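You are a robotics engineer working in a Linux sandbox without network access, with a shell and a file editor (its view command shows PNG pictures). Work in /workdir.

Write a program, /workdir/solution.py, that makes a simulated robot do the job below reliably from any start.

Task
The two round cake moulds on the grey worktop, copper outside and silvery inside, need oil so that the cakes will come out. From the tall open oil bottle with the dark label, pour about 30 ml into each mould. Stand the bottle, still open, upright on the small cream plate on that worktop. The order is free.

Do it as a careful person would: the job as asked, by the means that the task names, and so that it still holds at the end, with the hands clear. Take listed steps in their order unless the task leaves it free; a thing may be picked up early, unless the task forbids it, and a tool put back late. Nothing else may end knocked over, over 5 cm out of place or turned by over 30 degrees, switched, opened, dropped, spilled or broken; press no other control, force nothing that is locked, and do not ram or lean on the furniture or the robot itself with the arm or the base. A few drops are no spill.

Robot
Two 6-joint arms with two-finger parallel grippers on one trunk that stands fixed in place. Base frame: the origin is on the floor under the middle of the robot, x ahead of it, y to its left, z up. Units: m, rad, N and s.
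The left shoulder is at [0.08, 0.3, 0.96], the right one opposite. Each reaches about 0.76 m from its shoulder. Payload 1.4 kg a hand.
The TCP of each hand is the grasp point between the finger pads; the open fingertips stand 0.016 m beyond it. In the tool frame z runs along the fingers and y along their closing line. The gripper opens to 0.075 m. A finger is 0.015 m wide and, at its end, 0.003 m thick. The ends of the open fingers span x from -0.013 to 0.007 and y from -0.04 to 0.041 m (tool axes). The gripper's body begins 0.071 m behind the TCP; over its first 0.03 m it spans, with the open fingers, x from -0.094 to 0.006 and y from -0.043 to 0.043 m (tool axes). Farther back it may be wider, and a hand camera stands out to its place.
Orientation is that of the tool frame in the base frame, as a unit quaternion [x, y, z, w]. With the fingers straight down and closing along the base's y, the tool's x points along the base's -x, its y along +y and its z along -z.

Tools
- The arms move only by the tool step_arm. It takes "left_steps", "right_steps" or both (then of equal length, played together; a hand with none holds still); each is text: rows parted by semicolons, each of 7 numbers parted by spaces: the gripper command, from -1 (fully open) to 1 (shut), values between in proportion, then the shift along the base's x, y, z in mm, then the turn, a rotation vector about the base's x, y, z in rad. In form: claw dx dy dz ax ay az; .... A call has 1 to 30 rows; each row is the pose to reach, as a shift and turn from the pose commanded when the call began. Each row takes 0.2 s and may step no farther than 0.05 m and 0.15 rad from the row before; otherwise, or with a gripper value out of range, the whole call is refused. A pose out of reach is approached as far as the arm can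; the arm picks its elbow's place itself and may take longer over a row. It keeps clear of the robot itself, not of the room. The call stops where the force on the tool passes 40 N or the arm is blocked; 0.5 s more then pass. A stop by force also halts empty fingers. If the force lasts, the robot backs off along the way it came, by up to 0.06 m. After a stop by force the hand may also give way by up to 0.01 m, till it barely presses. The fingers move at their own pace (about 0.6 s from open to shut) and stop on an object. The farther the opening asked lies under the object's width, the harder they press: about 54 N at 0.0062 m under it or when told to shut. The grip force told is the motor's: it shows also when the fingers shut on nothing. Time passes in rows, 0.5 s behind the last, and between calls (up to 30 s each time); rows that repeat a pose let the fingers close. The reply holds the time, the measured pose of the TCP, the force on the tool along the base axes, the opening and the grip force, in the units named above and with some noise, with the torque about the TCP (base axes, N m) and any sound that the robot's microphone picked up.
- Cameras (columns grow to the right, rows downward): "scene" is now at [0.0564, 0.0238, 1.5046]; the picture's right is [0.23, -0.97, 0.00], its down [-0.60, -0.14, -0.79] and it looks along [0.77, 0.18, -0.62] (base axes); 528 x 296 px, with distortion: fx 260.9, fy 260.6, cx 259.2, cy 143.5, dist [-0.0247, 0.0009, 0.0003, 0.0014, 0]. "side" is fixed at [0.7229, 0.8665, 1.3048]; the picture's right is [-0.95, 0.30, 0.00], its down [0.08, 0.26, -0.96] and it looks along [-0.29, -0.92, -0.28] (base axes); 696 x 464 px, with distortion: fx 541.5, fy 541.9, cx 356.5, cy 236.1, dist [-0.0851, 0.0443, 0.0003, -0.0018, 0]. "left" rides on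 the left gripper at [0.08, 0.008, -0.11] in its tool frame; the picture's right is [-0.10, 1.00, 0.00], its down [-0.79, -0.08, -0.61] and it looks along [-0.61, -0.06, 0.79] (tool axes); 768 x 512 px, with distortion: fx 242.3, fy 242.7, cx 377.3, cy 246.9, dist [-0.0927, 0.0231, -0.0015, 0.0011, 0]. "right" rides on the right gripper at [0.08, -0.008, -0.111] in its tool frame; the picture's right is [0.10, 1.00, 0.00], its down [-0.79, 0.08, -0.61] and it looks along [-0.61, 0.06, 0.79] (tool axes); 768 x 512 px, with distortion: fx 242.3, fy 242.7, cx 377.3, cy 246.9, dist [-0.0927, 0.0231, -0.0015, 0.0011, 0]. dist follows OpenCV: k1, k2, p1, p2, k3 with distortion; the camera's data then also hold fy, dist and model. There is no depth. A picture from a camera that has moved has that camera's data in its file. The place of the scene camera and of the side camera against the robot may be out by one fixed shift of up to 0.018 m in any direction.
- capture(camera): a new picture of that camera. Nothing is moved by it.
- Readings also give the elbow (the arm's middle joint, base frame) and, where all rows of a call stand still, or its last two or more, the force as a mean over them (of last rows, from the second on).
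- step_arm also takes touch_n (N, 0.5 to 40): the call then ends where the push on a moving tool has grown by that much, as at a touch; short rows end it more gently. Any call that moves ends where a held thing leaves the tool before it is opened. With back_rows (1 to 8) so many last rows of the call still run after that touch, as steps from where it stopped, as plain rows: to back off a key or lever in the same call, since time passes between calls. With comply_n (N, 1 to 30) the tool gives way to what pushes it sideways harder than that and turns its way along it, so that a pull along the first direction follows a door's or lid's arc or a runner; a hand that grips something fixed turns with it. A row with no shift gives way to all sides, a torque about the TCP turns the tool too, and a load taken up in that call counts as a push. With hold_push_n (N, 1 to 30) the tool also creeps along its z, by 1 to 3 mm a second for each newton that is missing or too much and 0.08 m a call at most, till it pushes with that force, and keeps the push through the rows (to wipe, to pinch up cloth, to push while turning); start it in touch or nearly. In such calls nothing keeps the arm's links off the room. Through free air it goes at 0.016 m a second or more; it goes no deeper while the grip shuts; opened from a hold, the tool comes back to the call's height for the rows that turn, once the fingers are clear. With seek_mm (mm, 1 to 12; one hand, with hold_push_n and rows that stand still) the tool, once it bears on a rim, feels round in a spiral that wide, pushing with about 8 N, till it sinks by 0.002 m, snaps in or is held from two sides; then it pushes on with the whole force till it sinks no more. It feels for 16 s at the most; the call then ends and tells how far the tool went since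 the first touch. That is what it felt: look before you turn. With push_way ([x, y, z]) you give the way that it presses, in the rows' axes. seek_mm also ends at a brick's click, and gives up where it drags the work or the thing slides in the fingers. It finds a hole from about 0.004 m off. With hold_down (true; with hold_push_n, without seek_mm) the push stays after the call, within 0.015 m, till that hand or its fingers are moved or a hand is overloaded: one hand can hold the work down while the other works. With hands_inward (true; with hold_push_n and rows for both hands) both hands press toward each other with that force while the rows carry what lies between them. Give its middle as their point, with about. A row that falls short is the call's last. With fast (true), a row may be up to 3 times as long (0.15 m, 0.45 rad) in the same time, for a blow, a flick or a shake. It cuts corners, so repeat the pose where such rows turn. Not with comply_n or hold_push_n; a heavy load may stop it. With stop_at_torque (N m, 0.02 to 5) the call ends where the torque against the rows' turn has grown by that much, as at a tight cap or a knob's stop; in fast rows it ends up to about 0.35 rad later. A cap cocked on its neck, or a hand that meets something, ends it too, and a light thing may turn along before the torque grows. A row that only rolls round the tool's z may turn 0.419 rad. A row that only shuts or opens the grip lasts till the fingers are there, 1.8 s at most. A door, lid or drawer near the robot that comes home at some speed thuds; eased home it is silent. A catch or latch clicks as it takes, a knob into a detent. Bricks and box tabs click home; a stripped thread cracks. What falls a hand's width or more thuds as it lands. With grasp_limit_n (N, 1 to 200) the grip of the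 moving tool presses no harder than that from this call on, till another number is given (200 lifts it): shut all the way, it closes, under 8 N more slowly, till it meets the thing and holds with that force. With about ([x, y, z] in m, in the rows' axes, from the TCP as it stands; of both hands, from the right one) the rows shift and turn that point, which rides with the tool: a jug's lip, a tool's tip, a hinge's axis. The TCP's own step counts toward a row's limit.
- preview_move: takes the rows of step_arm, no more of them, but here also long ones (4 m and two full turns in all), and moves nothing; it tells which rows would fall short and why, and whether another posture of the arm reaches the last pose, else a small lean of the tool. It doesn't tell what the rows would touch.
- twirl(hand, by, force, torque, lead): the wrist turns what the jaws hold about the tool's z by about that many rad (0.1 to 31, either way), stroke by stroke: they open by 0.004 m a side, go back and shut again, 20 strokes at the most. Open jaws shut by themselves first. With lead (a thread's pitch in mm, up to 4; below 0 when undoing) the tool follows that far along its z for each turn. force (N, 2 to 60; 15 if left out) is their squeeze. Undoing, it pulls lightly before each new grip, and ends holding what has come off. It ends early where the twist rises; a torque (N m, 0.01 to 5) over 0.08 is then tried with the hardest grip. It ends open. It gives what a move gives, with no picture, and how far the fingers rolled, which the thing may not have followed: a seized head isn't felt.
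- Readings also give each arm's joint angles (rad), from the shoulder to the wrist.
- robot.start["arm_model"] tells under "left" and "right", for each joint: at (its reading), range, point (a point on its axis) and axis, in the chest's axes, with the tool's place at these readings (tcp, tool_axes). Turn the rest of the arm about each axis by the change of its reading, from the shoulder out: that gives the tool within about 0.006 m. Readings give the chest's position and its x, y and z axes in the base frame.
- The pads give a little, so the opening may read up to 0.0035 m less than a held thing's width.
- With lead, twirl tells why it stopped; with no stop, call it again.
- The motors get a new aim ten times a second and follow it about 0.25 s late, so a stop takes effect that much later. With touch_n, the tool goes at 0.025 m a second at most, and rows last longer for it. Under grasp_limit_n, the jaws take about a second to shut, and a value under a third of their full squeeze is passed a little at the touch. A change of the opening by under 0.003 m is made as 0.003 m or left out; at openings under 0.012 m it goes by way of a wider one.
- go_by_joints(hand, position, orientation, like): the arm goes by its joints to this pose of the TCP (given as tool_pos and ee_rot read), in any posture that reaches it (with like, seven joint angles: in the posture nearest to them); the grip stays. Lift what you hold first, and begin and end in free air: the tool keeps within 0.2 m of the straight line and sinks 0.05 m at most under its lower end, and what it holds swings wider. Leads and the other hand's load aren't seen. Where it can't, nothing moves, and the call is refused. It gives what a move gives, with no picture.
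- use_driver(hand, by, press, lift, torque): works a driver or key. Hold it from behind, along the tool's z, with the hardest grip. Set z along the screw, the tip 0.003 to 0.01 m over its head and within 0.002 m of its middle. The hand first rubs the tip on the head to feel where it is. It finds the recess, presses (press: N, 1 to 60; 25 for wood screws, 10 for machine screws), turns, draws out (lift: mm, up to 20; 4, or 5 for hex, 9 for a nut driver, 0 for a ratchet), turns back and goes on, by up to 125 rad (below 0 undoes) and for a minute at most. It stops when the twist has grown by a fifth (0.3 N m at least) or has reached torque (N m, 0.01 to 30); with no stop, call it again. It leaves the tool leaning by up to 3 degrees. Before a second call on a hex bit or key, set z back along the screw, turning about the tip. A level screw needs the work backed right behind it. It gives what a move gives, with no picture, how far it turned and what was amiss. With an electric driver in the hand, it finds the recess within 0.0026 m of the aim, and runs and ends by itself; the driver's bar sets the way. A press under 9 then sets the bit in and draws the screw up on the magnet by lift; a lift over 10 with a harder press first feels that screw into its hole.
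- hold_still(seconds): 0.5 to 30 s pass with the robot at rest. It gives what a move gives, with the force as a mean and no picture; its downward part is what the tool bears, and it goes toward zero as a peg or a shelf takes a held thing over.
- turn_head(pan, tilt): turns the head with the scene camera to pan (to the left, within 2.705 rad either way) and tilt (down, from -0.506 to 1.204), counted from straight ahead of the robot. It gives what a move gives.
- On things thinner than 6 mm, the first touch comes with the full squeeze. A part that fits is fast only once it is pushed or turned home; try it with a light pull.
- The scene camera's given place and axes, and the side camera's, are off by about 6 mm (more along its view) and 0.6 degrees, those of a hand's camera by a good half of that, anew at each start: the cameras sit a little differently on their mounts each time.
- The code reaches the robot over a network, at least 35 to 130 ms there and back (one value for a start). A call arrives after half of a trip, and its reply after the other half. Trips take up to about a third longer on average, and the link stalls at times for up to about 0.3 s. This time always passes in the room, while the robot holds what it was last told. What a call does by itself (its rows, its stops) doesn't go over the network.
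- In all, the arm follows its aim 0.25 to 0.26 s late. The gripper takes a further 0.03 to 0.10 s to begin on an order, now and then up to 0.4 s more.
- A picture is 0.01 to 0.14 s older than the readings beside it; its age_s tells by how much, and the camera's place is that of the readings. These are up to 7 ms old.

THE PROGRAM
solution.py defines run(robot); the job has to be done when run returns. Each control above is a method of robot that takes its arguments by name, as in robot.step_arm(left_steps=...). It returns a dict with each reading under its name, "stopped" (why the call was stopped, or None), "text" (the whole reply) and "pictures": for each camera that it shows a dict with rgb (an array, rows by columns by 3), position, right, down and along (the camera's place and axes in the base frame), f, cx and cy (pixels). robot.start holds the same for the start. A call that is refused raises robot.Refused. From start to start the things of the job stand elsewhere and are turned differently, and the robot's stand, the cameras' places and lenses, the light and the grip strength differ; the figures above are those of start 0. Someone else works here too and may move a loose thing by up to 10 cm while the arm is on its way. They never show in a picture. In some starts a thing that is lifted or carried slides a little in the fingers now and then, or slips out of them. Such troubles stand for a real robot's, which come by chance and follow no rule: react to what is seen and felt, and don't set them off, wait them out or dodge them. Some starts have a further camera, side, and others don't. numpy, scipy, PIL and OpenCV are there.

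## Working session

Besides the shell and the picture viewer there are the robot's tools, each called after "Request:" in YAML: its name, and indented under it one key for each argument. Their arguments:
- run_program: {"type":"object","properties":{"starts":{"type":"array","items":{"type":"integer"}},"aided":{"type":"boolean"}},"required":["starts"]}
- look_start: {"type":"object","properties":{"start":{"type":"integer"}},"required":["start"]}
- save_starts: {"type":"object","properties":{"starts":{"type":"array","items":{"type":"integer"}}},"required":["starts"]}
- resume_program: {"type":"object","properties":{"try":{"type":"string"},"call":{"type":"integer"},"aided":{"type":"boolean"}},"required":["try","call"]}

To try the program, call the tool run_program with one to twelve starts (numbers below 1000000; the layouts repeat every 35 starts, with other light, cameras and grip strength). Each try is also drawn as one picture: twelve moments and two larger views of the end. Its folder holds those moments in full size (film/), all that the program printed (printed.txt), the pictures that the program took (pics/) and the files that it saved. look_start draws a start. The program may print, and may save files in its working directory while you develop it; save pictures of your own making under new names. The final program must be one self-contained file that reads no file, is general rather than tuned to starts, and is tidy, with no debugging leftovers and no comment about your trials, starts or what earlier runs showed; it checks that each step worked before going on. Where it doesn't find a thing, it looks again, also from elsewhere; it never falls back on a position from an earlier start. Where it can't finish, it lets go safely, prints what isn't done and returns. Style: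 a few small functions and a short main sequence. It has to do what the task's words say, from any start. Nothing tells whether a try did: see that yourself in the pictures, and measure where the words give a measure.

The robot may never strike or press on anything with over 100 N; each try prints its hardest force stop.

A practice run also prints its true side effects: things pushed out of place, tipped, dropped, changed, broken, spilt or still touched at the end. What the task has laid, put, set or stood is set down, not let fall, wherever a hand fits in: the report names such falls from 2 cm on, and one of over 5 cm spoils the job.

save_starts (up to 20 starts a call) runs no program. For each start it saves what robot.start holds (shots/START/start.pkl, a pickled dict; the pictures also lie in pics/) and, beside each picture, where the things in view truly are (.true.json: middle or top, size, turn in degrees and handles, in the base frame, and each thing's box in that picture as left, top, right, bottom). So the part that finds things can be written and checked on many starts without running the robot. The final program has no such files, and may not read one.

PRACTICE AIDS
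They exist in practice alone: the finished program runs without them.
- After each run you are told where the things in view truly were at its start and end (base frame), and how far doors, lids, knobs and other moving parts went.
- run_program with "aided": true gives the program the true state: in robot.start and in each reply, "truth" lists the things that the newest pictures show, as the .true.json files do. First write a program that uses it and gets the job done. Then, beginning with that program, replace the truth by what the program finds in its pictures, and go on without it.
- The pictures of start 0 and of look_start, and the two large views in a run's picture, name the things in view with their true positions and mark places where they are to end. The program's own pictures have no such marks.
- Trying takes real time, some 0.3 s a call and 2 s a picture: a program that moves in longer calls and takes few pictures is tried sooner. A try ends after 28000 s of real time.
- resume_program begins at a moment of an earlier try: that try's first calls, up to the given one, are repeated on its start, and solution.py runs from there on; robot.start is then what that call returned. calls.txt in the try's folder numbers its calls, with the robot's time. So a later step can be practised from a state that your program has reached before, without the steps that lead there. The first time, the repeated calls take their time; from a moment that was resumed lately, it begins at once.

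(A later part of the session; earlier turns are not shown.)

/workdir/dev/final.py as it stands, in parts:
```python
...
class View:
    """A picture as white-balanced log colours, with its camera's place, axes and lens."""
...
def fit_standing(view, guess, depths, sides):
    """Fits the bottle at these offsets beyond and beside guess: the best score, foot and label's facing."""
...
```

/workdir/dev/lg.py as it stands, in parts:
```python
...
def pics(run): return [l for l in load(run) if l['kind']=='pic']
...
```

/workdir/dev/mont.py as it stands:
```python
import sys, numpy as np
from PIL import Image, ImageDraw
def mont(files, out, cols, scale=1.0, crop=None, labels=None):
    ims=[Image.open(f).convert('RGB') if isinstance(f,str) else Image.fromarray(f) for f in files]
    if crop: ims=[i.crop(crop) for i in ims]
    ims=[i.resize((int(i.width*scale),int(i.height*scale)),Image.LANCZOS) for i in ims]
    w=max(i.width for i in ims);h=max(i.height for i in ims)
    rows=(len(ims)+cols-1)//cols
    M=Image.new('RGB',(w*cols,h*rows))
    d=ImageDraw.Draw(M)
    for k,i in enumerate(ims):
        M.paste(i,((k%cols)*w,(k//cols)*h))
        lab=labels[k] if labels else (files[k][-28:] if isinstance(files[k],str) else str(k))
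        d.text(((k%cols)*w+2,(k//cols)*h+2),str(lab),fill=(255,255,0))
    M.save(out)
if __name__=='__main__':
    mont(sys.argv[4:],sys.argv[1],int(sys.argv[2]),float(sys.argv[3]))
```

```bash
cd /workdir && cat dev/p/b_vision.py dev/p/c_arm.py
```

```text
# ---------------------------------------------------------------- pictures

class View:
    """A picture as white-balanced log colours, with its camera's place, axes and lens."""

    def __init__(self, picture):
        self.rgb = np.asarray(picture["rgb"])
        self.at = np.array(picture["position"], float)
        self.axes = Rot.from_matrix(np.transpose([picture[k] for k in ("right", "down", "along")]))
        self.lens = np.array([[picture["f"], 0, picture["cx"]],
                              [0, picture.get("fy", picture["f"]), picture["cy"]], [0, 0, 1]])
        self.dist = np.array(picture.get("dist", np.zeros(5)), float)
        logs = np.log(self.rgb.astype(np.float32) + 6)
        tint = logs - logs.mean(2, keepdims=True)
        neutral = (self.rgb.min(2) > 45) & (self.rgb.max(2) < 230) & (np.abs(tint).max(2) < 0.15)
        self.colour = logs - (np.median(tint[neutral], axis=0) if neutral.any() else 0)
        self.grey, self.red = self.colour.mean(2), self.colour[..., 0].copy()
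        self.warmth = np.clip(self.colour[..., 0] - self.colour[..., 2], 0, None)

    def into(self, p, R):
        """Changes to the frame that has the pose (p, R)."""
        self.at, self.axes = R.inv().apply(self.at - p), R.inv() * self.axes

    def out_of(self, p, R):
        self.at, self.axes = p + R.apply(self.at), R * self.axes

    def rays(self, pixels):
        pixels = np.asarray(pixels, float).reshape(-1, 1, 2)
        flat = cv2.undistortPointsIter(pixels, self.lens, self.dist, None, None, (3, 40, 1e-4))[:, 0]
        return unit(self.axes.apply(np.c_[flat, np.ones(len(flat))]))

    def sample(self, image, points):
        """The image's values where a table of points appears; NaN outside the picture."""
        local = (points - self.at) @ self.axes.as_matrix()
        x, y = np.moveaxis(local[..., :2] / np.maximum(local[..., 2:], 1e-3), -1, 0)
        k1, k2, p1, p2, k3 = self.dist
        r = np.minimum(x * x + y * y, 9)
        gain = 1 + r * (k1 + r * (k2 + r * k3))
        u = self.lens[0, 0] * (x * gain + 2 * p1 * x * y + p2 * (r + 2 * x * x)) + self.lens[0, 2]
        v = self.lens[1, 1] * (y * gain + 2 * p2 * x * y + p1 * (r + 2 * y * y)) + self.lens[1, 2]
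        return cv2.remap(image, u.astype(np.float32), v.astype(np.float32), cv2.INTER_LINEAR,
                         borderValue=(np.nan,) * 3)

    def contrast(self, points, others):
        """How much the colour differs between pairs of points, from 0 to 1, as a mean of each row."""
        change = np.abs(self.sample(self.colour, points) - self.sample(self.colour, others)).mean(-1)
        return np.nan_to_num(np.tanh(change / 0.2)).mean(1)

    def lighter(self, points, others, scale):
        """How much lighter the points are than the others, from -1 to 1."""
        return np.nan_to_num(np.tanh((self.sample(self.grey, points) - self.sample(self.grey, others)) / scale))


def squaring_turn(view, span, from_hand):
    """The turn of the camera, within span degrees, that lays the room's edges along the base axes."""
    lines = cv2.createLineSegmentDetector().detect(cv2.cvtColor(view.rgb, cv2.COLOR_RGB2GRAY))[0]
    lines = np.zeros((0, 4)) if lines is None else lines[:, 0]
    length = np.linalg.norm(lines[:, :2] - lines[:, 2:], axis=1)
    x, y = (((lines[:, :2] + lines[:, 2:]) / 2 - view.lens[:2, 2]) / view.lens[0, 0]).T
    own = from_hand & (np.abs(x) < np.where(y > -0.2, 0.8, 0.5))
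    lines, length = lines[(length > 20) & ~own], length[(length > 20) & ~own]
    if len(lines) < 5:
        return np.zeros(3)
    normals = unit(np.cross(view.rays(lines[:, :2]), view.rays(lines[:, 2:])))
    turns = np.radians(grid(0, [span] * 3, 1))
    misses = np.abs(normals @ Rot.from_rotvec(turns).as_matrix().transpose(0, 2, 1)).min(2)
    turn = turns[np.argmax(np.exp(-(misses / 0.015) ** 2) @ length)]
    damping = (0.012 / np.radians(span)) ** 2
    for scale in (0.012, 0.008, 0.005, 0.005):
        turned = Rot.from_rotvec(turn).apply(normals)
        along = np.eye(3)[np.abs(turned).argmin(1)]
        miss, slope = (turned * along).sum(1), np.cross(turned, along)
        weighted = slope.T * length / 50 / (1 + (miss / scale) ** 2) ** 2
        turn = turn - np.linalg.solve(weighted @ slope + damping * np.eye(3), weighted @ miss + damping * turn)
    return turn


def mount_error(view):
    """How far the hand's camera sits from its given place, by the open fingers (tool frame)."""
    corners = np.array([[-19, 37.5, -9], [-7, 37.5, 11], [6, 37.5, 16], [6, 39, 16], [6, 43, -8], [6, 52, -35]])
    t = np.r_[np.linspace(0, 1.9, 10), 2.5, np.linspace(3.05, 5, 10)]
    edge = np.stack([np.interp(t, np.arange(6), c / 1000) for c in corners.T], 1)
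    out = np.where(t[:, None] < 2, [0, -1, 0], np.where(t[:, None] > 3, [0, 1, 0], [0, 0, 2.5]))
    edge, out = (np.r_[a, a * [1, -1, 1]] for a in (edge, out))
    best = np.zeros(3)
    for half, step in ((0.012, 0.001), (0.0015, 0.00025)):
        shifts, across = grid(best, [half] * 3, step), out * (0.7 * step + 0.0005)
        seen = edge - shifts[:, None]
        best = shifts[view.lighter(seen + across, seen - across, 1).mean(1).argmax()]
    return best


# ---------------------------------------------------------------- things on the worktop

def ring(view, places, radius, z, arc=(-np.pi, np.pi), count=32):
    """Points on a circle over each place; the arc counts from the side that faces the camera."""
    toward = view.at - places
    angle = np.arctan2(toward[:, 1:2], toward[:, :1]) + arc[0] + (np.arange(count) + 0.5) / count * (arc[1] - arc[0])
    return places[:, None] + np.stack([radius * np.cos(angle), radius * np.sin(angle), np.full_like(angle, z)], -1)


def outline(view, feet, heights, share=1.0, pixels=0.0):
    """Points on both sides of an upright bottle, at a share of its radius and some pixels farther out."""
    away = (feet - view.at) * [1, 1, 0]
    distance = np.linalg.norm(away, axis=1, keepdims=True)
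    radius = np.interp(heights, *PROFILE.T)
    radius = radius / np.sqrt(np.maximum(1 - (radius / distance) ** 2, 0.3))
    middle = feet[:, None] + heights[:, None] * UP
    reach = share * radius + pixels * np.linalg.norm(middle - view.at, axis=-1) / view.lens[0, 0]
    side = reach[..., None] * np.cross(away / distance, UP)[:, None]
    return np.concatenate([middle - side, middle + side], 1)


def outline_score(view, feet, heights, out=0.0):
    return view.contrast(*(outline(view, feet, heights, pixels=out + across) for across in (-1.2, 1.2)))


def bottle_score(view, feet):
    """Amber that begins at the foot, a dark label above it and the bottle's outline."""
    def mean(image, *parts):
        values = view.sample(image, np.concatenate(parts, 1))
        return np.nansum(values, 1) / np.maximum(np.isfinite(values).sum(1), 0.3 * values.shape[1])

    r, g, b = np.moveaxis(view.colour, -1, 0)
    amber = np.clip(np.minimum(g - b, 2 * (r - g) + 0.1) / 0.3, 0, 1)
    amber *= np.clip((1.6 * (g - b) - (r - g)) / 0.15, 0, 1)
    dark = np.clip((np.percentile(view.grey, 60) - 0.5 - view.grey) / 0.5, 0, 1)
    front = (-1.1, 1.1)
    oil = mean(amber, *(ring(view, feet, RADIUS, z, front, 6) for z in (0.009, 0.015, 0.021)))
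    oil -= mean(amber, *(ring(view, feet, RADIUS, z, front, 6) for z in (-0.005, -0.012)))
    oil -= mean(amber, *(outline(view, feet, np.array([0.01, 0.02, 0.03]), share) for share in (1.3, 1.6)))
    label = mean(dark, *(outline(view, feet, np.linspace(0.06, 0.18, 10), share) for share in (0.2, 0.5, 0.8)))
    edges = outline_score(view, feet, np.linspace(0.01, 0.33, 33))
    return np.sqrt(np.clip(oil, 0, 1) * np.clip(label, 0, 0.5)) * edges


def mould_score(view, places):
    """A copper wall that faces the camera, a sharp rim and a light floor."""
    def mean(*circle):
        return np.nan_to_num(view.sample(copper, ring(view, places, *circle))).mean(1)

    r, g, b = np.moveaxis(view.colour, -1, 0)
    copper = np.clip((r - g - 0.05) / 0.2, 0, 1) * np.clip((1.3 * (r - g) - (g - b)) / 0.1, 0, 1)
    front, back = (-0.93, 0.93), (1.57, 4.71)
    wall = np.mean([mean(0.044 + 0.44 * z, z, front, 7) for z in (0.012, 0.03, 0.05, 0.068)], 0)
    elsewhere = np.maximum(mean(0.06, 0, front, 7), mean(0.062, MOULD_HEIGHT))
    rim = view.contrast(*(ring(view, places, radius, MOULD_HEIGHT) for radius in (0.076, 0.085)))
    floor = view.lighter(*(ring(view, places, radius, 0.003, back, 12) for radius in (0.037, 0.047)), 0.3).mean(1)
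    return np.sqrt(np.clip(wall - elsewhere, 0, 0.5)) * (rim + 0.5 * np.clip(floor, 0, 1))


def plate_score(view, places):
    """A light, even disc of the plate's size."""
    def circle(radius):
        return ring(view, places, radius, 0.021)

    edge = view.lighter(circle(0.085), circle(0.095), 0.25).mean(1)
    inner = np.concatenate([view.sample(view.grey, circle(radius)) for radius in (0.02, 0.04, 0.07)], 1)
    brim = np.median(view.sample(view.grey, circle(0.082)), axis=1, keepdims=True)
    return np.clip(edge, 0, 1) * np.nan_to_num(np.exp(-((inner - brim) / 0.5) ** 2)).mean(1)


def search(view, score, centre, half, count=1):
    """The best places on the worktop around centre, each with its score."""
    coarse = grid(centre, (*half, 0), 0.005)
    scores, found = score(view, coarse), []
    for _ in range(count):
        fine = grid(coarse[scores.argmax()], (0.007, 0.007, 0), 0.001)
        fits = score(view, fine)
        found.append((fine[fits.argmax()], fits.max()))
        scores[np.linalg.norm(coarse - found[-1][0], axis=1) < 0.13] = 0
    return found


# ---------------------------------------------------------------- the bottle from close by

COLUMNS = np.arcsin(np.linspace(-0.88, 0.88, 48))


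class Cylinder:
    """The bottle's body in a view. Angles round it count from the side that faces the camera."""

    def __init__(self, view, foot, axis):
        self.view, self.foot, self.axis = view, foot, axis
        toward = view.at - foot - axis * ((view.at - foot) @ axis)
        self.front, self.distance = unit(toward), np.linalg.norm(toward)
        self.side, self.pixel = np.cross(axis, self.front), self.distance / view.lens[0, 0]
        dx, dy = RADIUS * np.cos(COLUMNS) - self.distance, RADIUS * np.sin(COLUMNS)
        through = (self.distance ** 2 - RADIUS ** 2) / (dx * dx + dy * dy)
        self.behind = np.arctan2(through * dy, self.distance + through * dx)

    def wall(self, angles, heights, radius=RADIUS):
        out = np.cos(angles)[:, None] * self.front + np.sin(angles)[:, None] * self.side
        return self.foot + radius * out + heights[..., None] * self.axis

    def cover(self, facing):
        """Which columns show a label with its middle at facing: on the near wall, then on the far one."""
        near, far = (np.cos(a - np.asarray(facing)[..., None]) > np.cos(LABEL_WRAP) for a in (COLUMNS, self.behind))
        return np.concatenate([near, far & ~near], -1) / len(COLUMNS)

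    def band(self, image, heights, pixels=0):
        """The image's values for each height and column: on the near wall, then on the far one."""
        return self.view.sample(image, self.wall(np.r_[COLUMNS, self.behind], heights[:, None] + pixels * self.pixel))

    def steps(self, heights):
        """For each height and column: how much lighter it is below than above."""
        red = self.view.red
        fine, wide = (np.tanh((self.band(red, heights, -n) - self.band(red, heights, n)) / 0.7) for n in (0.8, 3))
        return np.nan_to_num(0.6 * fine + 0.4 * wide)

    def foot_edge(self, heights):
        """For each height, the sign that the oil begins there."""
        walls = (self.wall(np.linspace(-1, 1, 16), heights[:, None] + rise, BORE) for rise in (0.005, -0.002))
        above, below = (np.tanh(self.view.sample(self.view.warmth, wall) / 0.5) for wall in walls)
        return np.nan_to_num(above - below).mean(1)

    def label_edge(self, facing, heights):
        """For each height, the sign that the label begins there. Below a line of its text it is dark again.

        On the far wall the oil's surface looks much like that edge, so there the label's top counts too.
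        """
        (near, far), red = np.split(self.cover(facing), 2), self.view.red
        lasts = np.nan_to_num((self.band(red, heights - 0.008) - self.band(red, heights, 3)) / 0.5, nan=1)
        step = self.steps(heights) * np.clip(lasts, 0.2, 1)
        if near.sum() > 0.5 * far.sum():
            return step[:, :len(near)] @ near / near.sum()
        clear = np.clip(1.2 - np.nan_to_num(self.band(self.view.warmth, heights, -3)) / 0.5, 0.3, 1)
        top = -self.steps(heights + LABEL_HIGH - LABEL_LOW)[:, len(near):] @ far
        top = maximum_filter1d(top, int(0.01 / abs(heights[1] - heights[0])))
        return ((step * clear)[:, len(near):] @ far + 0.5 * top) / far.sum()

    def oil_edge(self, up, levels):
        """For each level on the axis, the sign that the oil's surface meets the near wall there."""
        amber, angles = np.tanh(self.view.warmth / 0.8), np.linspace(-1.05, 1.05, 90)
        rise = (self.wall(angles, np.zeros(1), BORE) - self.foot) @ up / (self.axis @ up)
        line = self.wall(angles, levels[:, None] - rise, BORE + 0.0007)
        across = unit(up - self.front * (up @ self.front))
        fine, wide = (self.view.sample(amber, line - gap * across) - self.view.sample(amber, line + gap * across)
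                      for gap in (0.0004, 0.001))
        return (np.nan_to_num(fine) + 0.5 * np.nan_to_num(wide)).mean(1)

    def flank(self, sign, heights):
        """The normal of the plane through the camera and one side of the outline."""
        out, step = sign * self.side / np.sqrt(1 - (RADIUS / self.distance) ** 2), self.pixel / 4
        n, slopes = int(0.006 / step), np.arange(-20, 21)
        shifts, lever = np.arange(-n, n + 60), np.linspace(-0.5, 0.5, len(heights))
        middle = self.foot + heights[:, None] * self.axis
        strip = middle[:, None] + (RADIUS + step * np.arange(-n - 15, n + 75))[:, None] * out
        strip = self.view.sample(self.view.colour, strip)
        edges = np.nan_to_num(np.tanh(np.abs(strip[:, 6:] - strip[:, :-6]).mean(-1) / 0.15))
        columns = shifts + n + 12 + np.rint(np.outer(slopes, lever)).astype(int)[..., None]
        votes = edges[np.arange(len(heights))[:, None], columns].mean(1)
        beyond = maximum_filter1d(votes, 41, axis=1)[:, 30:2 * n + 30]
        votes = cv2.blur(votes, (3, 1))
        votes = votes[:, :2 * n] - 0.5 * votes[:, 9:2 * n + 9] - 0.5 * beyond
        votes -= 20 * step * (np.abs(shifts[:2 * n]) + np.abs(slopes)[:, None])
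        i, k = np.unravel_index(votes.argmax(), votes.shape)
        ends = middle[[0, -1]] + (RADIUS + step * (shifts[k] + slopes[i] * lever[[0, -1]]))[:, None] * out
        return unit(np.cross(*(ends - self.view.at)))

    def refitted(self, low, high):
        """The axis that fits the outline between two heights: its point nearest the origin, and its direction."""
        normals = [self.flank(sign, np.linspace(low, high, 60)) for sign in (-1, 1)]
        axis, old = unit(np.cross(*normals)), self.foot - self.view.at
        axis *= np.sign(axis @ self.axis)
        offsets = [*(RADIUS * np.sign(np.dot(normals, old))), -axis @ self.view.at]
        return self.view.at + np.linalg.solve([*normals, axis], offsets), axis


def fit_standing(view, guess, depths, sides):
    """Fits the bottle at these offsets beyond and beside guess: the best score, foot and label's facing."""
    first, facings, fits = Cylinder(view, guess, UP), np.radians(np.arange(0, 360, 5)), []
    rises, shifts = np.arange(-0.02, 0.022, 0.0007), np.arange(-0.005, 0.005, 0.0004)
    heights = np.r_[np.linspace(0.012, 0.05, 12), np.linspace(0.06, 0.18, 18), np.linspace(0.19, 0.33, 30)]
    doubt = 0.12 * max(first.distance - 0.09, 0.06)
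    for depth, side in product(depths[first.distance + depths > 0.09], sides):
        body = Cylinder(view, guess - depth * first.front + side * first.side, UP)
        low, high = body.steps(LABEL_LOW + rises) - 0.25, -body.steps(LABEL_HIGH + rises) - 0.25
        steps = np.repeat([0.6, 0.1], len(COLUMNS)) * low + 1.4 * high
        marks = steps @ body.cover(facings).T + 0.6 * body.foot_edge(rises)[:, None]
        marks *= np.exp(-(rises[:, None] / doubt) ** 2) * (0.5 + 0.5 * np.exp(-(depth / doubt) ** 2))
        i, k = np.unravel_index(marks.argmax(), marks.shape)
        feet = body.foot + rises[i] * UP + shifts[:, None] * body.side
        foot = feet[[outline_score(view, feet, heights).argmax()]]
        edge, *beyond = (outline_score(view, foot, heights, out)[0] for out in (0, 2.5, 4, 6))
        fits.append((max(marks.max(), 0) * (edge - 0.5 * max(beyond)), foot[0], facings[k]))
    return max(fits, key=lambda fit: fit[0], default=(0, guess, 0))
# ---------------------------------------------------------------- the arm

class Arm:
    """An arm that is steered by its joints, so as to allow for their sag, friction and reading errors."""

    STIFFNESS = np.array([80, 88, 90, 94, 12, 10, 10.0])
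    FRICTION = np.radians([[0.35, 0.7, 0, 0.7, 0.7, 0.7, 0.35], [0, 0.35, 0, 0.35, 0.25, 0.1, 0]])
    LIFTING = np.array([1, -1, 0, -1, -1, 1, 1])

    def __init__(self, robot, hand):
        self.robot, self.hand, self.reply = robot, hand, robot.start
        self.model = {key: np.array(value) for key, value in robot.start["arm_model"][hand].items()}
        self.chest = np.array(robot.start["chest position"])
        self.shoulder = self.chest + self.model["point"][0]
        self.grip = -1
        self.load = 0                 # the share of the bottle's weight that the hand bears
        self.bias = np.zeros(7)       # true joint angles less their readings
        self.trim = np.zeros((2, 7))  # learnt addition to the aims: without load, and for the load
        self.mount = None             # true place of the hand's camera less the given one
        self.aim = self.joints()
        self.adrift = False           # whether the aim is only roughly known, as after a stop
        self.max_lag = 0.18           # a joint that ends rows much farther from its aim counts as blocked

    def reading(self, name):
        return np.array(self.reply[f"{self.hand}_{name}"])

    def joints(self):
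        return self.reading("joint angles") + self.bias

    def pose(self):
        return self.chain(self.joints())[:2]

    def chain(self, q):
        """The tool's position, rotation and Jacobian at these joint angles."""
        R, shift, axes, points = np.eye(3), self.chest, [], []
        turns = Rot.from_rotvec(self.model["axis"] * (q - self.model["at"])[:, None]).as_matrix()
        for axis, point, turn in zip(self.model["axis"], self.model["point"], turns):
            axes.append(R @ axis)
            points.append(R @ point + shift)
            R, shift = R @ turn, shift + R @ (point - turn @ point)
        p = R @ self.model["tcp"] + shift
        return p, Rot.from_matrix(R @ self.model["tool_axes"].T), np.c_[np.cross(axes, p - points), axes].T

    def solve(self, pose, q):
        """Joint angles near q for a pose, or None where it is out of reach."""
        low, high = self.model["range"].T + np.outer([1, -1], [0.1, 0.1, 0, 0.1, 0.15, 0.1, 0.1])
        low[3] = 0.45
        for _ in range(30):
            p, R, J = self.chain(q)
            error = np.r_[pose[0] - p, (pose[1] * R.inv()).as_rotvec()]
            if np.abs(error).max() < 1e-4:
                return q
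            step = J.T @ np.linalg.solve(J @ J.T + 1e-4 * np.eye(6), error)
            q = np.clip(q + step / max(1, np.abs(step).max() / 0.4), low, high)
        return None

    def reaches(self, pose):
        return self.solve(pose, self.joints()) is not None

    def within_reach(self, p, R):
        """The pose, drawn in toward the shoulder as far as it takes to reach it."""
        inward = unit((self.shoulder - p) * [1, 1, 0])
        pull = next((d for d in np.arange(0, 0.2, 0.005) if self.reaches((p + (d - 0.003) * inward, R))), 0)
        return p + pull * inward, R

    def lag(self, q, load):
        """How far the loaded joints truly lie from their aims, friction aside."""
        return self.bias - load * WEIGHT * self.chain(q)[2][2] / self.STIFFNESS

    def aim_for(self, q, load, way):
        """The aim that brings the loaded joints to q as they turn the given way."""
        return q - self.lag(q, load) + np.dot([1, load], self.trim + way * self.FRICTION)

    def note(self, reply, aim):
        self.reply, self.aim = reply, aim
        if reply["stopped"]:
            self.aim, self.adrift = self.aim_for(self.joints(), self.load, -self.LIFTING), True
            self.max_lag -= 0.02 * ("blocked" in reply["stopped"])
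            raise Trouble(f"the {self.hand} arm was stopped: {reply['stopped']}")

    def play(self, aims):
        """One call, with a row for each aim."""
        p0, R0, _ = self.chain(self.aim)
        rows = [(self.grip, *(p - p0) * 1000, *(R * R0.inv()).as_rotvec()) for p, R, _ in map(self.chain, aims)]
        text = ";".join(" ".join(f"{x:.5f}" for x in row) for row in rows)
        self.note(self.robot.step_arm(**{f"{self.hand}_steps": text}), aims[-1])

    def creep(self, aims):
        """Goes to each aim by the joints. That is slow, but it bears more lag and needs no known aim to start."""
        for aim in aims:
            if not np.allclose(aim, self.aim):
                (p, R, _), self.adrift = self.chain(aim), False
                goal = {"position": p.tolist(), "orientation": R.as_quat().tolist(), "like": aim.tolist()}
                self.note(self.robot.go_by_joints(hand=self.hand, **goal), aim)

    def send(self, aims):
        """Plays the aims, with more between those that lie farther apart than a row may step."""
        path = [self.aim]
        for aim in aims:
            (pa, Ra, _), (pb, Rb, _) = self.chain(path[-1]), self.chain(aim)
            parts = 1 + int(max(np.linalg.norm(pb - pa) / 0.044, (Rb * Ra.inv()).magnitude() / 0.14))
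            path.extend(np.linspace(path[-1], aim, parts + 1)[1:])
        creeping = self.adrift or np.abs(self.lag(path[-1], self.load)).max() > self.max_lag
        for first in range(1, len(path), 30):
            (self.creep if creeping else self.play)(path[first:first + 30])

    def move(self, *poses, loads=None, pace=0.03, rest=1, free=True):
        """Goes through the poses in straight lines; returns by how far the last one is missed.

        At the end the aims are eased until the joints' friction bears part of the load: the arm
        then rests in the same way each time, and close enough to its aim not to count as blocked.
        """
        q, (p0, R0), load0, way, aims = self.joints(), self.pose(), self.load, -self.LIFTING, []
        for (p, R), load in zip(poses, loads or [load0] * len(poses)):
            turn = (R * R0.inv()).as_rotvec()
            rows = 1 + int(max(np.linalg.norm(p - p0) / pace, np.linalg.norm(turn) / 0.115, 4 * abs(load - load0)))
            for f in np.linspace(0, 1, min(rows, 20 // len(poses)) + 1)[1:]:
                step = self.solve((p0 + f * (p - p0), Rot.from_rotvec(f * turn) * R0), q)
                if step is not None:
                    q, way = step, np.where(np.abs(step - q) > 1e-3, np.sign(step - q), way)
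                    aims.append(self.aim_for(q, load0 + f * (load - load0), way))
            if step is None:
                raise Trouble(f"a pose is out of the {self.hand} arm's reach")
            p0, R0, load0 = p, R, load
        self.load = load0
        self.send(aims + aims[-1:] * 2 + [self.aim_for(q, self.load, -self.LIFTING)] * rest)
        miss = np.linalg.norm(self.pose()[0] - p0)
        if free and miss > 0.045:
            self.adrift = True
            raise Trouble(f"the {self.hand} hand didn't get where it was sent")
        if free:
            self.trim[self.load] += 0.7 * (q - self.joints())
        return miss

    def settle(self, pose, within, **how):
        for _ in range(4):
            if self.move(pose, **how) < within:
                break

    def roll(self, angles):
        """Turns the last joint alone, to these angles from where it is, a row for each."""
        self.send(self.aim + np.outer(angles, np.eye(7)[6]))

    def set_grip(self, grip):
        self.grip = grip
        self.play([self.aim] * 6)

    def look(self, keep=True):
        """A view from the hand, set right by the room's edges; keep takes that for the wrist's bias."""
        view = View(self.robot.capture(camera=self.hand)["pictures"][self.hand])
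        view.into(self.reading("tool_pos"), Rot.from_quat(self.reading("ee_rot")))
        span = 8 if self.mount is None else 3
        if self.mount is None:
            self.mount = mount_error(view)
        view.at = view.at + self.mount
        p, R, J = self.chain(self.joints())
        view.out_of(p, R)
        turn, wrist = squaring_turn(view, span, from_hand=True), J[3:, 4:]
        view.into(p, R)
        bias = np.r_[np.zeros(4), np.linalg.solve(wrist.T @ wrist + 0.003 * np.eye(3), wrist.T @ turn)]
        view.tool = self.chain(self.joints() + bias)[0], Rot.from_rotvec(turn) * R
        view.out_of(*view.tool)
        self.bias = self.bias + keep * bias
        return view


class Head:
    """Finds things with the scene camera."""

    AIMS = ((0.0, 0.72), (0.2, 0.8), (-0.2, 0.65))
    # For each kind: its score, and the least that counts on the whole worktop and near a former place.
    KINDS = {"bottle": (bottle_score, 0.28, 0.28),
             "mould": (mould_score, 0.6, 0.45),
             "plate": (plate_score, 0.55, 0.22)}

    def __init__(self, robot):
        self.robot, self.aim, self.turn, self.shift = robot, None, None, np.zeros(3)

    def look(self, aim):
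        if aim != self.aim:
            self.robot.turn_head(pan=aim[0], tilt=aim[1])
        view = View(self.robot.capture(camera="scene")["pictures"]["scene"])
        if aim != self.aim:
            self.aim, self.turn = aim, Rot.from_rotvec(squaring_turn(view, 4, from_hand=False))
        view.at, view.axes = view.at + self.shift, self.turn * view.axes
        return view

    def find(self, kind, near=None, count=1):
        """The places of so many things of a kind: on the whole worktop, or near a former place."""
        score, least = self.KINDS[kind][0], self.KINDS[kind][1 if near is None else 2]
        area = ((0.67, 0.0, WORKTOP), (0.2, 0.52)) if near is None else (near, (0.11, 0.11))
        for aim in self.AIMS:
            places, scores = zip(*search(self.look(aim), score, *area, count))
            if min(scores) > least:
                return sorted(places, key=lambda place: place[1])
        raise Trouble(f"the {kind} wasn't found")
```

```bash
cd /workdir && sed -n 178,240p runs/036_start3033/trace.txt | cut -c1-150; cat dev/lg.py; cat dev/p/z_dev.py
```

```text
 218.6 == recover
 218.6 == stand_on_plate
 224.5 c141 move r 1 0.490 -0.473 1.147 err [-0.6 -3.6 -1.2] [ 0.4  0.2 -0.5] dq [-0.4  0.3 -0.2  0.2 -0.   0.2] lag 40  8.1 op 59.6
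 224.5    search pic 41 plate_score 0.564 -0.375 e[nan nan] 0.89
 232.5 c151 move r 1 0.573 -0.379 1.075 err [0.4 2.4 1.5] [-0.1 -0.3  0.1] dq [ 0.3 -0.1  0.  -0.2  0.2 -0.1] lag 46  8.4 op 59.6
 232.5 c152 look pic 42 bias [ 4.7  2.7 -0.5] 
 234.4 c154 move r 1 0.573 -0.379 1.060 err [0.3 0.6 1.1] [-0.2 -0.2  0.2] dq [ 0.1 -0.  -0.  -0.1 -0.1 -0.2] lag 45  8.3 op 59.6
 234.4 == lower
 236.9 c157 move r 1 0.573 -0.379 1.046 err [ 0.2  0.9 -0.6] [ 0.2 -0.2  0.1] dq [ 0.1  0.1  0.2 -0.4 -0.1  0.2] lag 46  8.2 op 59.6
 238.5 c159 move r 1 0.573 -0.379 1.034 err [ 0.4 -2.3  3.7] [-0.3 -0.8 -0.6] dq [-0.1 -0.1 -0.  -0.8  0.5 -0.2] lag 41  7.5 op 59.6
 240.9 c162 move r 1 0.573 -0.379 1.022 err [ 1.7 -1.2 15.2] [-0.5 -2.9 -0.2] dq [-0.1 -0.5 -0.2 -2.3  0.1  0.1] lag 29  5.3 op 59.6
 243.6 c163 move r 0 0.575 -0.380 1.037 err [ 0.1  1.2 -2.2] [-0.1  0.4  0. ] dq [ 0.2  0.1  0.   0.2  0.2 -0.2] lag  8  0.9 op 59.6
 243.6 c164 look pic 43 bias [ 4.3  2.9 -0.4] 
 243.6 == let_go
 249.4 c166 move r 0 0.426 -0.365 1.052 err [-0.7  0.1 -4.3] [ 0.2  0.5 -0. ] dq [-0.   0.2  0.4 -0.1 -0.   0.1] lag  4  0.8 op 75.0
 250.9 c167 move r 0 0.405 -0.359 1.031 err [-0.8  1.  -4.9] [0.1 0.7 0.2] dq [ 0.1  0.2  0.4  0.1 -0.2 -0. ] lag  4  0.6 op 75.0
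 250.9 c168 look pic 44 bias [ 4.   2.7 -0.5] 
 250.9    standing e [nan nan] z 0.8984 phi 305 sc 0.60
 260.2 c169 move r 0 0.330 -0.400 1.100 err [-0.9 -1.3 -0.9] [-0.2  0.4 -0.1] dq [-0.2  0.2 -0.3  0.7  0.2 -0.6] lag  3  0.8 op 75.0
 260.2    search pic 45 plate_score 0.563 -0.376 e[nan nan] 0.49
 260.2    search pic 46 mould_score 0.608 -0.068 e[nan nan] 0.76
 260.2    search pic 47 mould_score 0.624 0.114 e[nan nan] 0.87
 260.2 == pick_up
 263.5 c173 move r 0 0.359 -0.354 1.039 err [ 0.9  2.  -1. ] [ 0.6 -0.4 -0. ] dq [ 0.6  0.1  0.5 -1.   0.6  0.7] lag  3  0.6 op 75.0
 263.5 c174 look pic 48 bias [ 4.1  2.8 -0.4] 
 263.5    standing e [nan nan] z 0.8997 phi 0 sc 0.62
 272.5 c175 move r 0 0.439 -0.362 1.032 err [ 0.6 -0.9  4.8] [-0.  -0.7 -0.2] dq [-0.1 -0.3 -0.3 -0.2  0.1  0.1] lag  8  1.3 op 75.0
 272.5 c176 look pic 49 bias [ 4.1  2.8 -0.4] 
 272.5    standing e [nan nan] z 0.8982 phi 300 sc 0.16
 272.5 TROUBLE the bottle isn't where it was
 272.5 == recover
 272.5 == let_go
 283.7 c178 move r 0 0.341 -0.352 1.050 err [-0.4  0.7  0.3] [-0.  -0.1  0.1] dq [ 0.1 -0.2  0.1  0.  -0.1  0. ] lag  6  1.2 op 75.0
 283.7 == pick_up
 286.1 c179 move r 0 0.330 -0.400 1.100 err [-1.5 -0.6 -1.8] [0.5 0.3 0.2] dq [-0.5  0.4 -0.1  1.1 -0.5 -0.9] lag  2  0.6 op 75.0
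 286.1    search pic 50 bottle_score 0.576 -0.384 e[nan nan] 0.48
 290.2 c181 move r 0 0.367 -0.363 1.031 err [-0.1  1.8  0.3] [ 0.7 -0.5  0.1] dq [ 0.2 -0.2  0.4 -0.6 -0.1  0.9] lag  3  0.6 op 75.0
 290.2 c182 look pic 51 bias [ 4.   2.7 -0.4] 
 290.2    standing e [nan nan] z 0.8997 phi 310 sc 0.69
 298.7 c183 move r 0 0.438 -0.362 1.032 err [1.2 0.2 3. ] [-0.1 -0.4  0.2] dq [ 0.   0.  -0.3 -0.2 -0.2 -0.1] lag  6  0.9 op 75.0
 298.7 c184 look pic 52 bias [ 4.1  2.8 -0.5] 
 298.7    standing e [nan nan] z 0.8996 phi 300 sc 0.16
 298.7 TROUBLE the bottle isn't where it was
 298.7 == recover
 298.7 == let_go
 310.0 c186 move r 0 0.340 -0.352 1.050 err [-0.3  0.2 -0.6] [ 0.   0.1 -0.1] dq [ 0.2 -0.1  0.1  0.1  0.3  0.1] lag  4  0.7 op 75.0
 310.0 == pick_up
 312.2 c187 move r 0 0.330 -0.400 1.100 err [-0.3 -0.9 -0.1] [-0.4  0.2 -0.3] dq [ 0.  -0.2 -0.  -0.   0.5  0. ] lag  3  1.1 op 75.0
 312.2    search pic 53 bottle_score 0.576 -0.384 e[nan nan] 0.48
 316.4 c189 move r 0 0.367 -0.363 1.031 err [ 0.8  1.5 -1.1] [0.2 0.1 0.2] dq [ 0.3  0.3  0.1 -0.2  0.1  0.2] lag  5  0.8 op 75.0
 316.4 c190 look pic 54 bias [ 3.9  2.8 -0.3] 
 316.4    standing e [nan nan] z 0.8997 phi 0 sc 0.68
 324.7 c191 move r 0 0.440 -0.362 1.032 err [-0.1 -0.7  2.7] [-0.2 -0.2  0. ] dq [-0.2 -0.3 -0.3  0.3 -0.2 -0.2] lag  8  1.1 op 75.0
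 324.7 c192 look pic 55 bias [ 4.2  2.7 -0.3] 
 324.7    standing e [nan nan] z 0.9017 phi 300 sc 0.31
 333.4 c193 move r 0 0.514 -0.371 1.026 err [0.  0.5 1.9] [ 0.  -0.3 -0.2] dq [ 0.2 -0.2  0.  -0.2  0.3  0.1] lag  9  1.3 op 75.0
 333.4 c194 look pic 56 bias [ 4.3  2.6 -0.3] 
 333.4    standing e [nan nan] z 0.8974 phi 305 sc 0.34
 341.2 c195 move r 0 0.517 -0.372 1.021 err [-1.  -0.  -2.5] [-0.   0.4  0.2] dq [-0.1  0.   0.2  0.1 -0.2 -0.1] lag  6  0.8 op 75.0
 342.6 c196 move r 0 0.517 -0.372 1.021 err [0.6 0.1 1.1] [ 0.4 -0.1  0.2] dq [-0.2  0.  -0.3  0.2 -0.4  0.4] lag  8  1.0 op 75.0
 344.9 c197 move r 0 0.570 -0.377 1.019 err [-0.8  0.7  0.5] [-0.4 -0.2 -0.1] dq [ 0.2 -0.2  0.3 -0.3  0.3 -0.3] lag  8  1.2 op 75.0
 356.6 c210 move r 1 0.569 -0.376 1.075 err [-0.2 -2.5  6.9] [-0.4 -0.7 -0. ] dq [-0.3 -0.4 -0.5  0.1 -0.3 -0.3] lag 40  7.6 op 59.6
 356.6 c211 look pic 57 bias [ 4.5  2.6 -0.5] 
import sys,glob,pickle,numpy as np
sys.path.insert(0,'/workdir/dev')
from mont import mont
def load(run,name='log.pkl'):
    d=glob.glob(f'/workdir/runs/{run}*')[0]
    return pickle.load(open(glob.glob(f'{d}/**/{name}',recursive=True)[0],'rb'))
def pics(run): return [l for l in load(run) if l['kind']=='pic']
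if __name__=='__main__':
    run,cols,scale,crop=sys.argv[1],int(sys.argv[2]),float(sys.argv[3]),sys.argv[4]
    crop=None if crop=='-' else tuple(map(int,crop.split(',')))
    P=pics(run);ims=[];labs=[]
    for n in map(int,sys.argv[5:]):
        a=P[n]['pic']['rgb']
        if P[n]['cam'] in('left','right'): a=a[::-1,::-1].copy()
        ims.append(a);labs.append(f"{n} {P[n]['cam']} {P[n]['tag']}")
    mont(ims,'/workdir/dev/m1.png',cols,scale,crop,labs)


# ================= dev hooks
import pickle, functools
np.set_printoptions(precision=1, suppress=True, linewidth=200)
LOG = []; OUT = open('trace.txt', 'w'); NOW = {'t': 0, 'truth': {}}
def T(*a): print('%6.1f' % NOW['t'], *a, file=OUT, flush=True)
class Spy:
    def __init__(s, robot): s.robot = robot; s.start = robot.start; s.Refused = robot.Refused; s.n = 0
    def __getattr__(s, name):
        def call(**kw):
            r = getattr(s.robot, name)(**kw); s.n += 1
            NOW['t'] = r.get('time_s', NOW['t']); NOW['n'] = s.n
            for t in r.get('truth') or []:
                if t['name'] in ('oil bottle', 'dessert plate', 'copper cake mould'): NOW['truth'].setdefault(t['name'], []).append(t)
            if name == 'capture':
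                NOW['pic'] = len([l for l in LOG if l['kind'] == 'pic'])
                LOG.append(dict(kind='pic', cam=kw['camera'], tag='c%d t%.0f' % (s.n, NOW['t']), pic=r['pictures'][kw['camera']], truth=r.get('truth')))
                NOW['last'] = r.get('truth') or []
            else: LOG.append(dict(kind=name, kw=kw, r={k: v for k, v in r.items() if k not in ('text', 'truth')}))
            return r
        return call
def tru(name): return [t for t in NOW.get('last', []) if name in t['name']]
def terr(p, name): return min([(p - t['centre'])[:2] * 1e3 for t in tru(name)] or [np.full(2, np.nan)], key=np.linalg.norm)
def hook(owner, name, after=None, before=None):
    f = owner[name] if isinstance(owner, dict) else getattr(owner, name)
    @functools.wraps(f)
    def g(*a, **k):
        if before: before(*a, **k)
        r = f(*a, **k)
        if after: after(r, *a, **k)
        return r
    if isinstance(owner, dict): owner[name] = g
    else: setattr(owner, name, g)
def _sent(r, s, aims):
    p, R, _ = s.chain(s.aim); p1, R1, _ = s.chain(s.reading('joint angles'))
    NOW['lag'] = 'lag %2.0f %4.1f' % (np.linalg.norm(p - p1) * 1e3, np.degrees((R * R1.inv()).magnitude()))
    LOG[-1].update(aim=s.aim.copy(), load=s.load, bias=s.bias.copy(), trim=s.trim.copy())
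def _moved(r, s, *poses, **k):
    p, R = s.pose(); q = s.solve(poses[-1], s.joints()); q = s.joints() if q is None else q
    T('c%d' % NOW['n'], 'move', s.hand[0], s.load, '%.3f %.3f %.3f' % tuple(poses[-1][0]), 'err', (p - poses[-1][0]) * 1e3, np.degrees((R * poses[-1][1].inv()).as_rotvec()), 'dq', np.degrees(s.joints() - q)[[0, 1, 3, 4, 5, 6]], NOW['lag'], 'op %.1f' % (s.reading('opening') * 1e3))
def _looked(v, s, keep=True):
    LOG[-1].update(at=v.at.copy(), axes=v.axes.as_quat(), tool=(v.tool[0], v.tool[1].as_quat()))
    b = tru('oil bottle')
    T('c%d' % NOW['n'], 'look pic', NOW['pic'], 'bias', np.degrees(s.bias[4:]), '' if keep else np.degrees((v.tool[1] * s.pose()[1].inv()).as_rotvec()), *[(t['centre'], t['tilt'], t['foot_top_z']) for t in b])
def _held(r, s, view): T('   hold grip %.1f z %.1f y %.1f pitch %.1f roll %.1f' % (-s.foot @ s.axis * 1e3, (s.foot - s.axis * (s.foot @ s.axis))[2] * 1e3, (s.foot - s.axis * (s.foot @ s.axis))[1] * 1e3, np.degrees(np.arctan2(-s.axis[2], -s.axis[0])), np.degrees(s.axis[1])))
def _pre_hold(s, view): [l for l in LOG if l['kind'] == 'pic'][-1].update(foot=s.foot.copy(), axis=s.axis.copy(), facing=s.facing)
def peaks(e, x, gap): k = e.argmax(); return x[k], e[k], e[np.abs(x - x[k]) > gap].max()
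hook(Arm, 'send', _sent); hook(Arm, 'move', _moved); hook(Arm, 'look', _looked); hook(Job, 'check_hold', _held, _pre_hold)
hook(globals(), 'mount_error', lambda r, v: T('mount', r * 1e3))
hook(globals(), 'search', lambda r, v, f, c, h, n=1: T('   search pic', NOW['pic'], f.__name__, *['%.3f %.3f e%s %.2f' % (*p[:2], terr(p, f.__name__.split('_')[0].replace('bottle', 'oil bottle')), s) for p, s in r]))
hook(globals(), 'fit_standing', lambda r, v, g, d, sd: len(d) < 30 and T('   standing e', terr(r[1], 'oil bottle'), 'z %.4f phi %.0f sc %.2f' % (r[1][2], np.degrees(r[2]), r[0])))
hook(Cylinder, 'label_edge', lambda r, s, f, z: T('   label %.4f %.2f/%.2f' % peaks(r, z, 0.003)))
hook(Cylinder, 'oil_edge', lambda r, s, up, z: T('   oil %.1f %.2f/%.2f' % peaks(r, z * np.pi * BORE ** 2 * 1e6, 10)))
hook(Job, 'oil_left', lambda r, s, m: T('LEFT %.1f' % r))
hook(Job, 'dash', lambda r, s, m, t: T('c%d DASH aim %.2f late %.2f' % (NOW['n'], np.degrees(t), np.degrees(s.late)), NOW['lag']))
for _n in ('survey', 'pick_up', 'lower', 'let_go', 'stand_on_plate', 'recover'): hook(Job, _n, before=lambda *a, _n=_n: T('==', _n))
_init = Trouble.__init__
Trouble.__init__ = lambda s, m: (T('TROUBLE', m), _init(s, m))[1]
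_run = run
def run(robot):
    try: (experiment if 'experiment' in globals() else _run)(Spy(robot))
    finally: pickle.dump(LOG, open('log.pkl', 'wb'))
```

```bash
cd /workdir && python dev/lg.py 036_start3033 2 0.8 - 48 49 55 56
```

```text
(no output)
```

View /workdir/dev/m1.png

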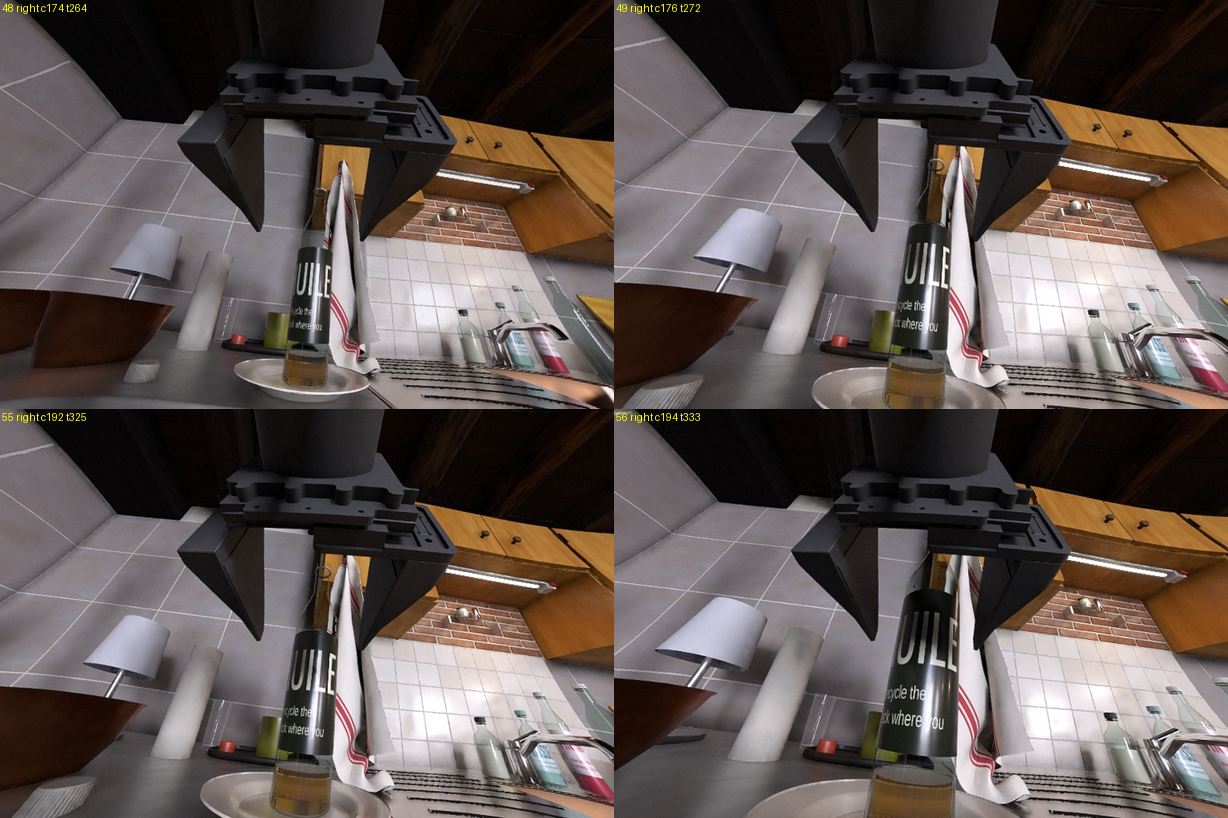

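```bash
cd /workdir && grep -h "standing e" runs/0[23]*/trace.txt | awk '{print $NF}' | sort -n | awk '{a[NR]=$1} END{print NR; for(i=1;i<=30;i++) printf "%s ", a[i]; print ""; print a[int(NR*0.05)], a[int(NR*0.5)]}'; grep "standing e" runs/0[23]*/trace.txt | awk '$NF<0.3' | cut -c1-140; ls dev/*.py | tr '\n' ' '; head -40 dev/t38.py
```

```text
467
0.00 0.00 0.00 0.03 0.04 0.05 0.05 0.06 0.16 0.16 0.17 0.21 0.28 0.30 0.31 0.31 0.32 0.32 0.33 0.33 0.33 0.33 0.33 0.34 0.34 0.34 0.34 0.35 0.35 0.35 
0.33 0.65
runs/020_start1075/trace.txt: 141.7    standing e [nan nan] z 0.8742 phi 290 sc 0.05
runs/023_start11/trace.txt:  24.5    standing e [-13.7   3.9] z 0.8829 phi 85 sc 0.17
runs/023_start19/trace.txt:  24.7    standing e [-168.5   56. ] z 0.9326 phi 100 sc 0.00
runs/023_start24/trace.txt:  22.9    standing e [-109.1  -89.2] z 0.8829 phi 295 sc 0.03
runs/023_start33/trace.txt:  24.6    standing e [-2.9 60.2] z 0.9109 phi 95 sc 0.00
runs/023_start7/trace.txt:  24.9    standing e [  2.1 -33.7] z 0.8878 phi 270 sc 0.05
runs/024_start14/trace.txt:  27.0    standing e [-88.3  26.9] z 0.8878 phi 265 sc 0.00
runs/024_start14/trace.txt: 178.8    standing e [-2.2  1.4] z 0.8939 phi 70 sc 0.28
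runs/024_start7/trace.txt:  24.5    standing e [  7.3 -29.8] z 0.8885 phi 270 sc 0.04
runs/024_start8/trace.txt:  23.0    standing e [ 79.8 -46.1] z 0.9109 phi 270 sc 0.06
runs/036_start3033/trace.txt: 272.5    standing e [nan nan] z 0.8982 phi 300 sc 0.16
runs/036_start3033/trace.txt: 298.7    standing e [nan nan] z 0.8996 phi 300 sc 0.16
runs/036_start3033/trace.txt: 444.3    standing e [nan nan] z 0.8975 phi 310 sc 0.21
dev/base.py dev/cap.py dev/ed.py dev/exp.py dev/final.py dev/g1.py dev/g2.py dev/g3.py dev/g4.py dev/held.py dev/jl.py dev/k2.py dev/kin.py dev/lay.py dev/lg.py dev/mg.py dev/mont.py dev/ov.py dev/ov2.py dev/plot.py dev/reach.py dev/reach2.py dev/show.py dev/summ.py dev/t1.py dev/t10.py dev/t11.py dev/t12.py dev/t13.py dev/t14.py dev/t15.py dev/t16.py dev/t17.py dev/t18.py dev/t19.py dev/t2.py dev/t20.py dev/t21.py dev/t22.py dev/t23.py dev/t24.py dev/t25.py dev/t26.py dev/t27.py dev/t28.py dev/t29.py dev/t3.py dev/t30.py dev/t31.py dev/t32.py dev/t33.py dev/t34.py dev/t35.py dev/t36.py dev/t37.py dev/t38.py dev/t39.py dev/t4.py dev/t5.py dev/t6.py dev/t7.py dev/t8.py dev/t9.py dev/vis.py import sys,numpy as np
sys.path.insert(0,'/workdir/dev')
from lg import load
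np.set_printoptions(precision=1,suppress=True,linewidth=200)
L=load(sys.argv[1])
for i in range(int(sys.argv[2])-1,int(sys.argv[3])):
    l=L[i]
    if l['kind']!='step_arm': continue
    r=l['r']; st=list(l['kw'].values())[0].split(';')
    print(i+1,len(st),'t%.1f'%r['time_s'],r['right_tool_pos'],'q',np.degrees(r['right_joint angles']),'aim-q',np.degrees(l['aim']-r['right_joint angles'])[[0,1,3,4,5,6]] if 'aim' in l else r['stopped'][:18],'F',r['right_wrist_force'],'last',np.array(st[-1].split(),float)[1:]*[1,1,1,57.3,57.3,57.3])
```

```bash
cd /workdir && cat > dev/t40.py <<'E'
import sys,numpy as np
sys.path.insert(0,'/workdir/dev')
from lg import pics
src=''.join(open(f'/workdir/dev/p/{n}.py').read() for n in('a_head','b_vision'))
src=src.replace("fits.append((max(marks.max(), 0) * (edge - 0.5 * max(beyond)), foot[0], facings[k]))","fits.append((max(marks.max(), 0) * (edge - 0.5 * max(beyond)), foot[0], facings[k])); DBG.append((fits[-1][0],depth,side,marks.max(),edge,max(beyond),*foot[0]))")
DBG=[]
exec(src)
np.set_printoptions(precision=3,suppress=True,linewidth=200)
P=pics('036_start3033')
for n in (48,49,52,55,56):
    l=P[n]; v=View(l['pic']); v.at=l['at']; v.axes=Rot.from_quat(l['axes'])
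    g=np.array([0.570,-0.377,0.896])
    DBG.clear()
    s,f,_=fit_standing(v,g,np.arange(-0.11, 0.07, 0.003), np.linspace(-0.018, 0.018, 5))
    print(n,'coarse'); print(np.array(sorted(DBG)[::-1][:3]))
    DBG.clear()
    s,f,ph=fit_standing(v,f,np.arange(-0.004, 0.004, 0.0007),[0])
    print(np.array(sorted(DBG)[::-1][:2]))
E
python dev/t40.py
```

```text
48 coarse
[[ 0.532 -0.002  0.     0.822  0.887  0.481  0.568 -0.375  0.9  ]
 [ 0.473  0.001  0.     0.72   0.896  0.478  0.571 -0.375  0.9  ]
 [ 0.462 -0.005  0.     0.713  0.89   0.483  0.565 -0.374  0.899]]
[[ 0.631  0.     0.     0.966  0.892  0.477  0.568 -0.374  0.899]
 [ 0.625 -0.     0.     0.961  0.889  0.477  0.568 -0.374  0.899]]
49 coarse
[[ 0.148 -0.011  0.     0.262  0.793  0.457  0.559 -0.375  0.893]
 [ 0.126 -0.017  0.     0.279  0.685  0.464  0.553 -0.377  0.891]
 [ 0.116 -0.014  0.     0.243  0.715  0.472  0.556 -0.375  0.892]]
[[ 0.18   0.001  0.     0.304  0.833  0.484  0.56  -0.375  0.894]
 [ 0.17  -0.     0.     0.313  0.774  0.463  0.559 -0.375  0.893]]
52 coarse
[[ 0.17   0.001  0.     0.286  0.874  0.559  0.571 -0.377  0.9  ]
 [ 0.17  -0.011  0.     0.278  0.837  0.454  0.559 -0.376  0.893]
 [ 0.16  -0.002  0.     0.249  0.876  0.466  0.568 -0.377  0.898]]
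[[ 0.175 -0.001  0.     0.283  0.875  0.513  0.57  -0.377  0.899]
 [ 0.169 -0.     0.     0.276  0.874  0.529  0.57  -0.377  0.899]]
55 coarse
[[ 0.248  0.001  0.     0.39   0.884  0.496  0.571 -0.376  0.9  ]
 [ 0.241  0.004  0.     0.42   0.911  0.675  0.574 -0.377  0.902]
 [ 0.201 -0.002  0.     0.31   0.885  0.474  0.568 -0.376  0.899]]
[[ 0.32   0.002  0.     0.567  0.9    0.671  0.573 -0.377  0.901]
 [ 0.312  0.003  0.     0.552  0.902  0.673  0.574 -0.377  0.901]]
56 coarse
[[ 0.255 -0.002  0.     0.452  0.797  0.467  0.568 -0.377  0.898]
 [ 0.245 -0.005  0.     0.407  0.778  0.355  0.565 -0.377  0.896]
 [ 0.181  0.001  0.     0.361  0.799  0.591  0.571 -0.377  0.901]]
[[ 0.331 -0.002  0.     0.554  0.788  0.382  0.566 -0.377  0.897]
 [ 0.318 -0.001  0.     0.53   0.793  0.388  0.567 -0.377  0.897]]
```

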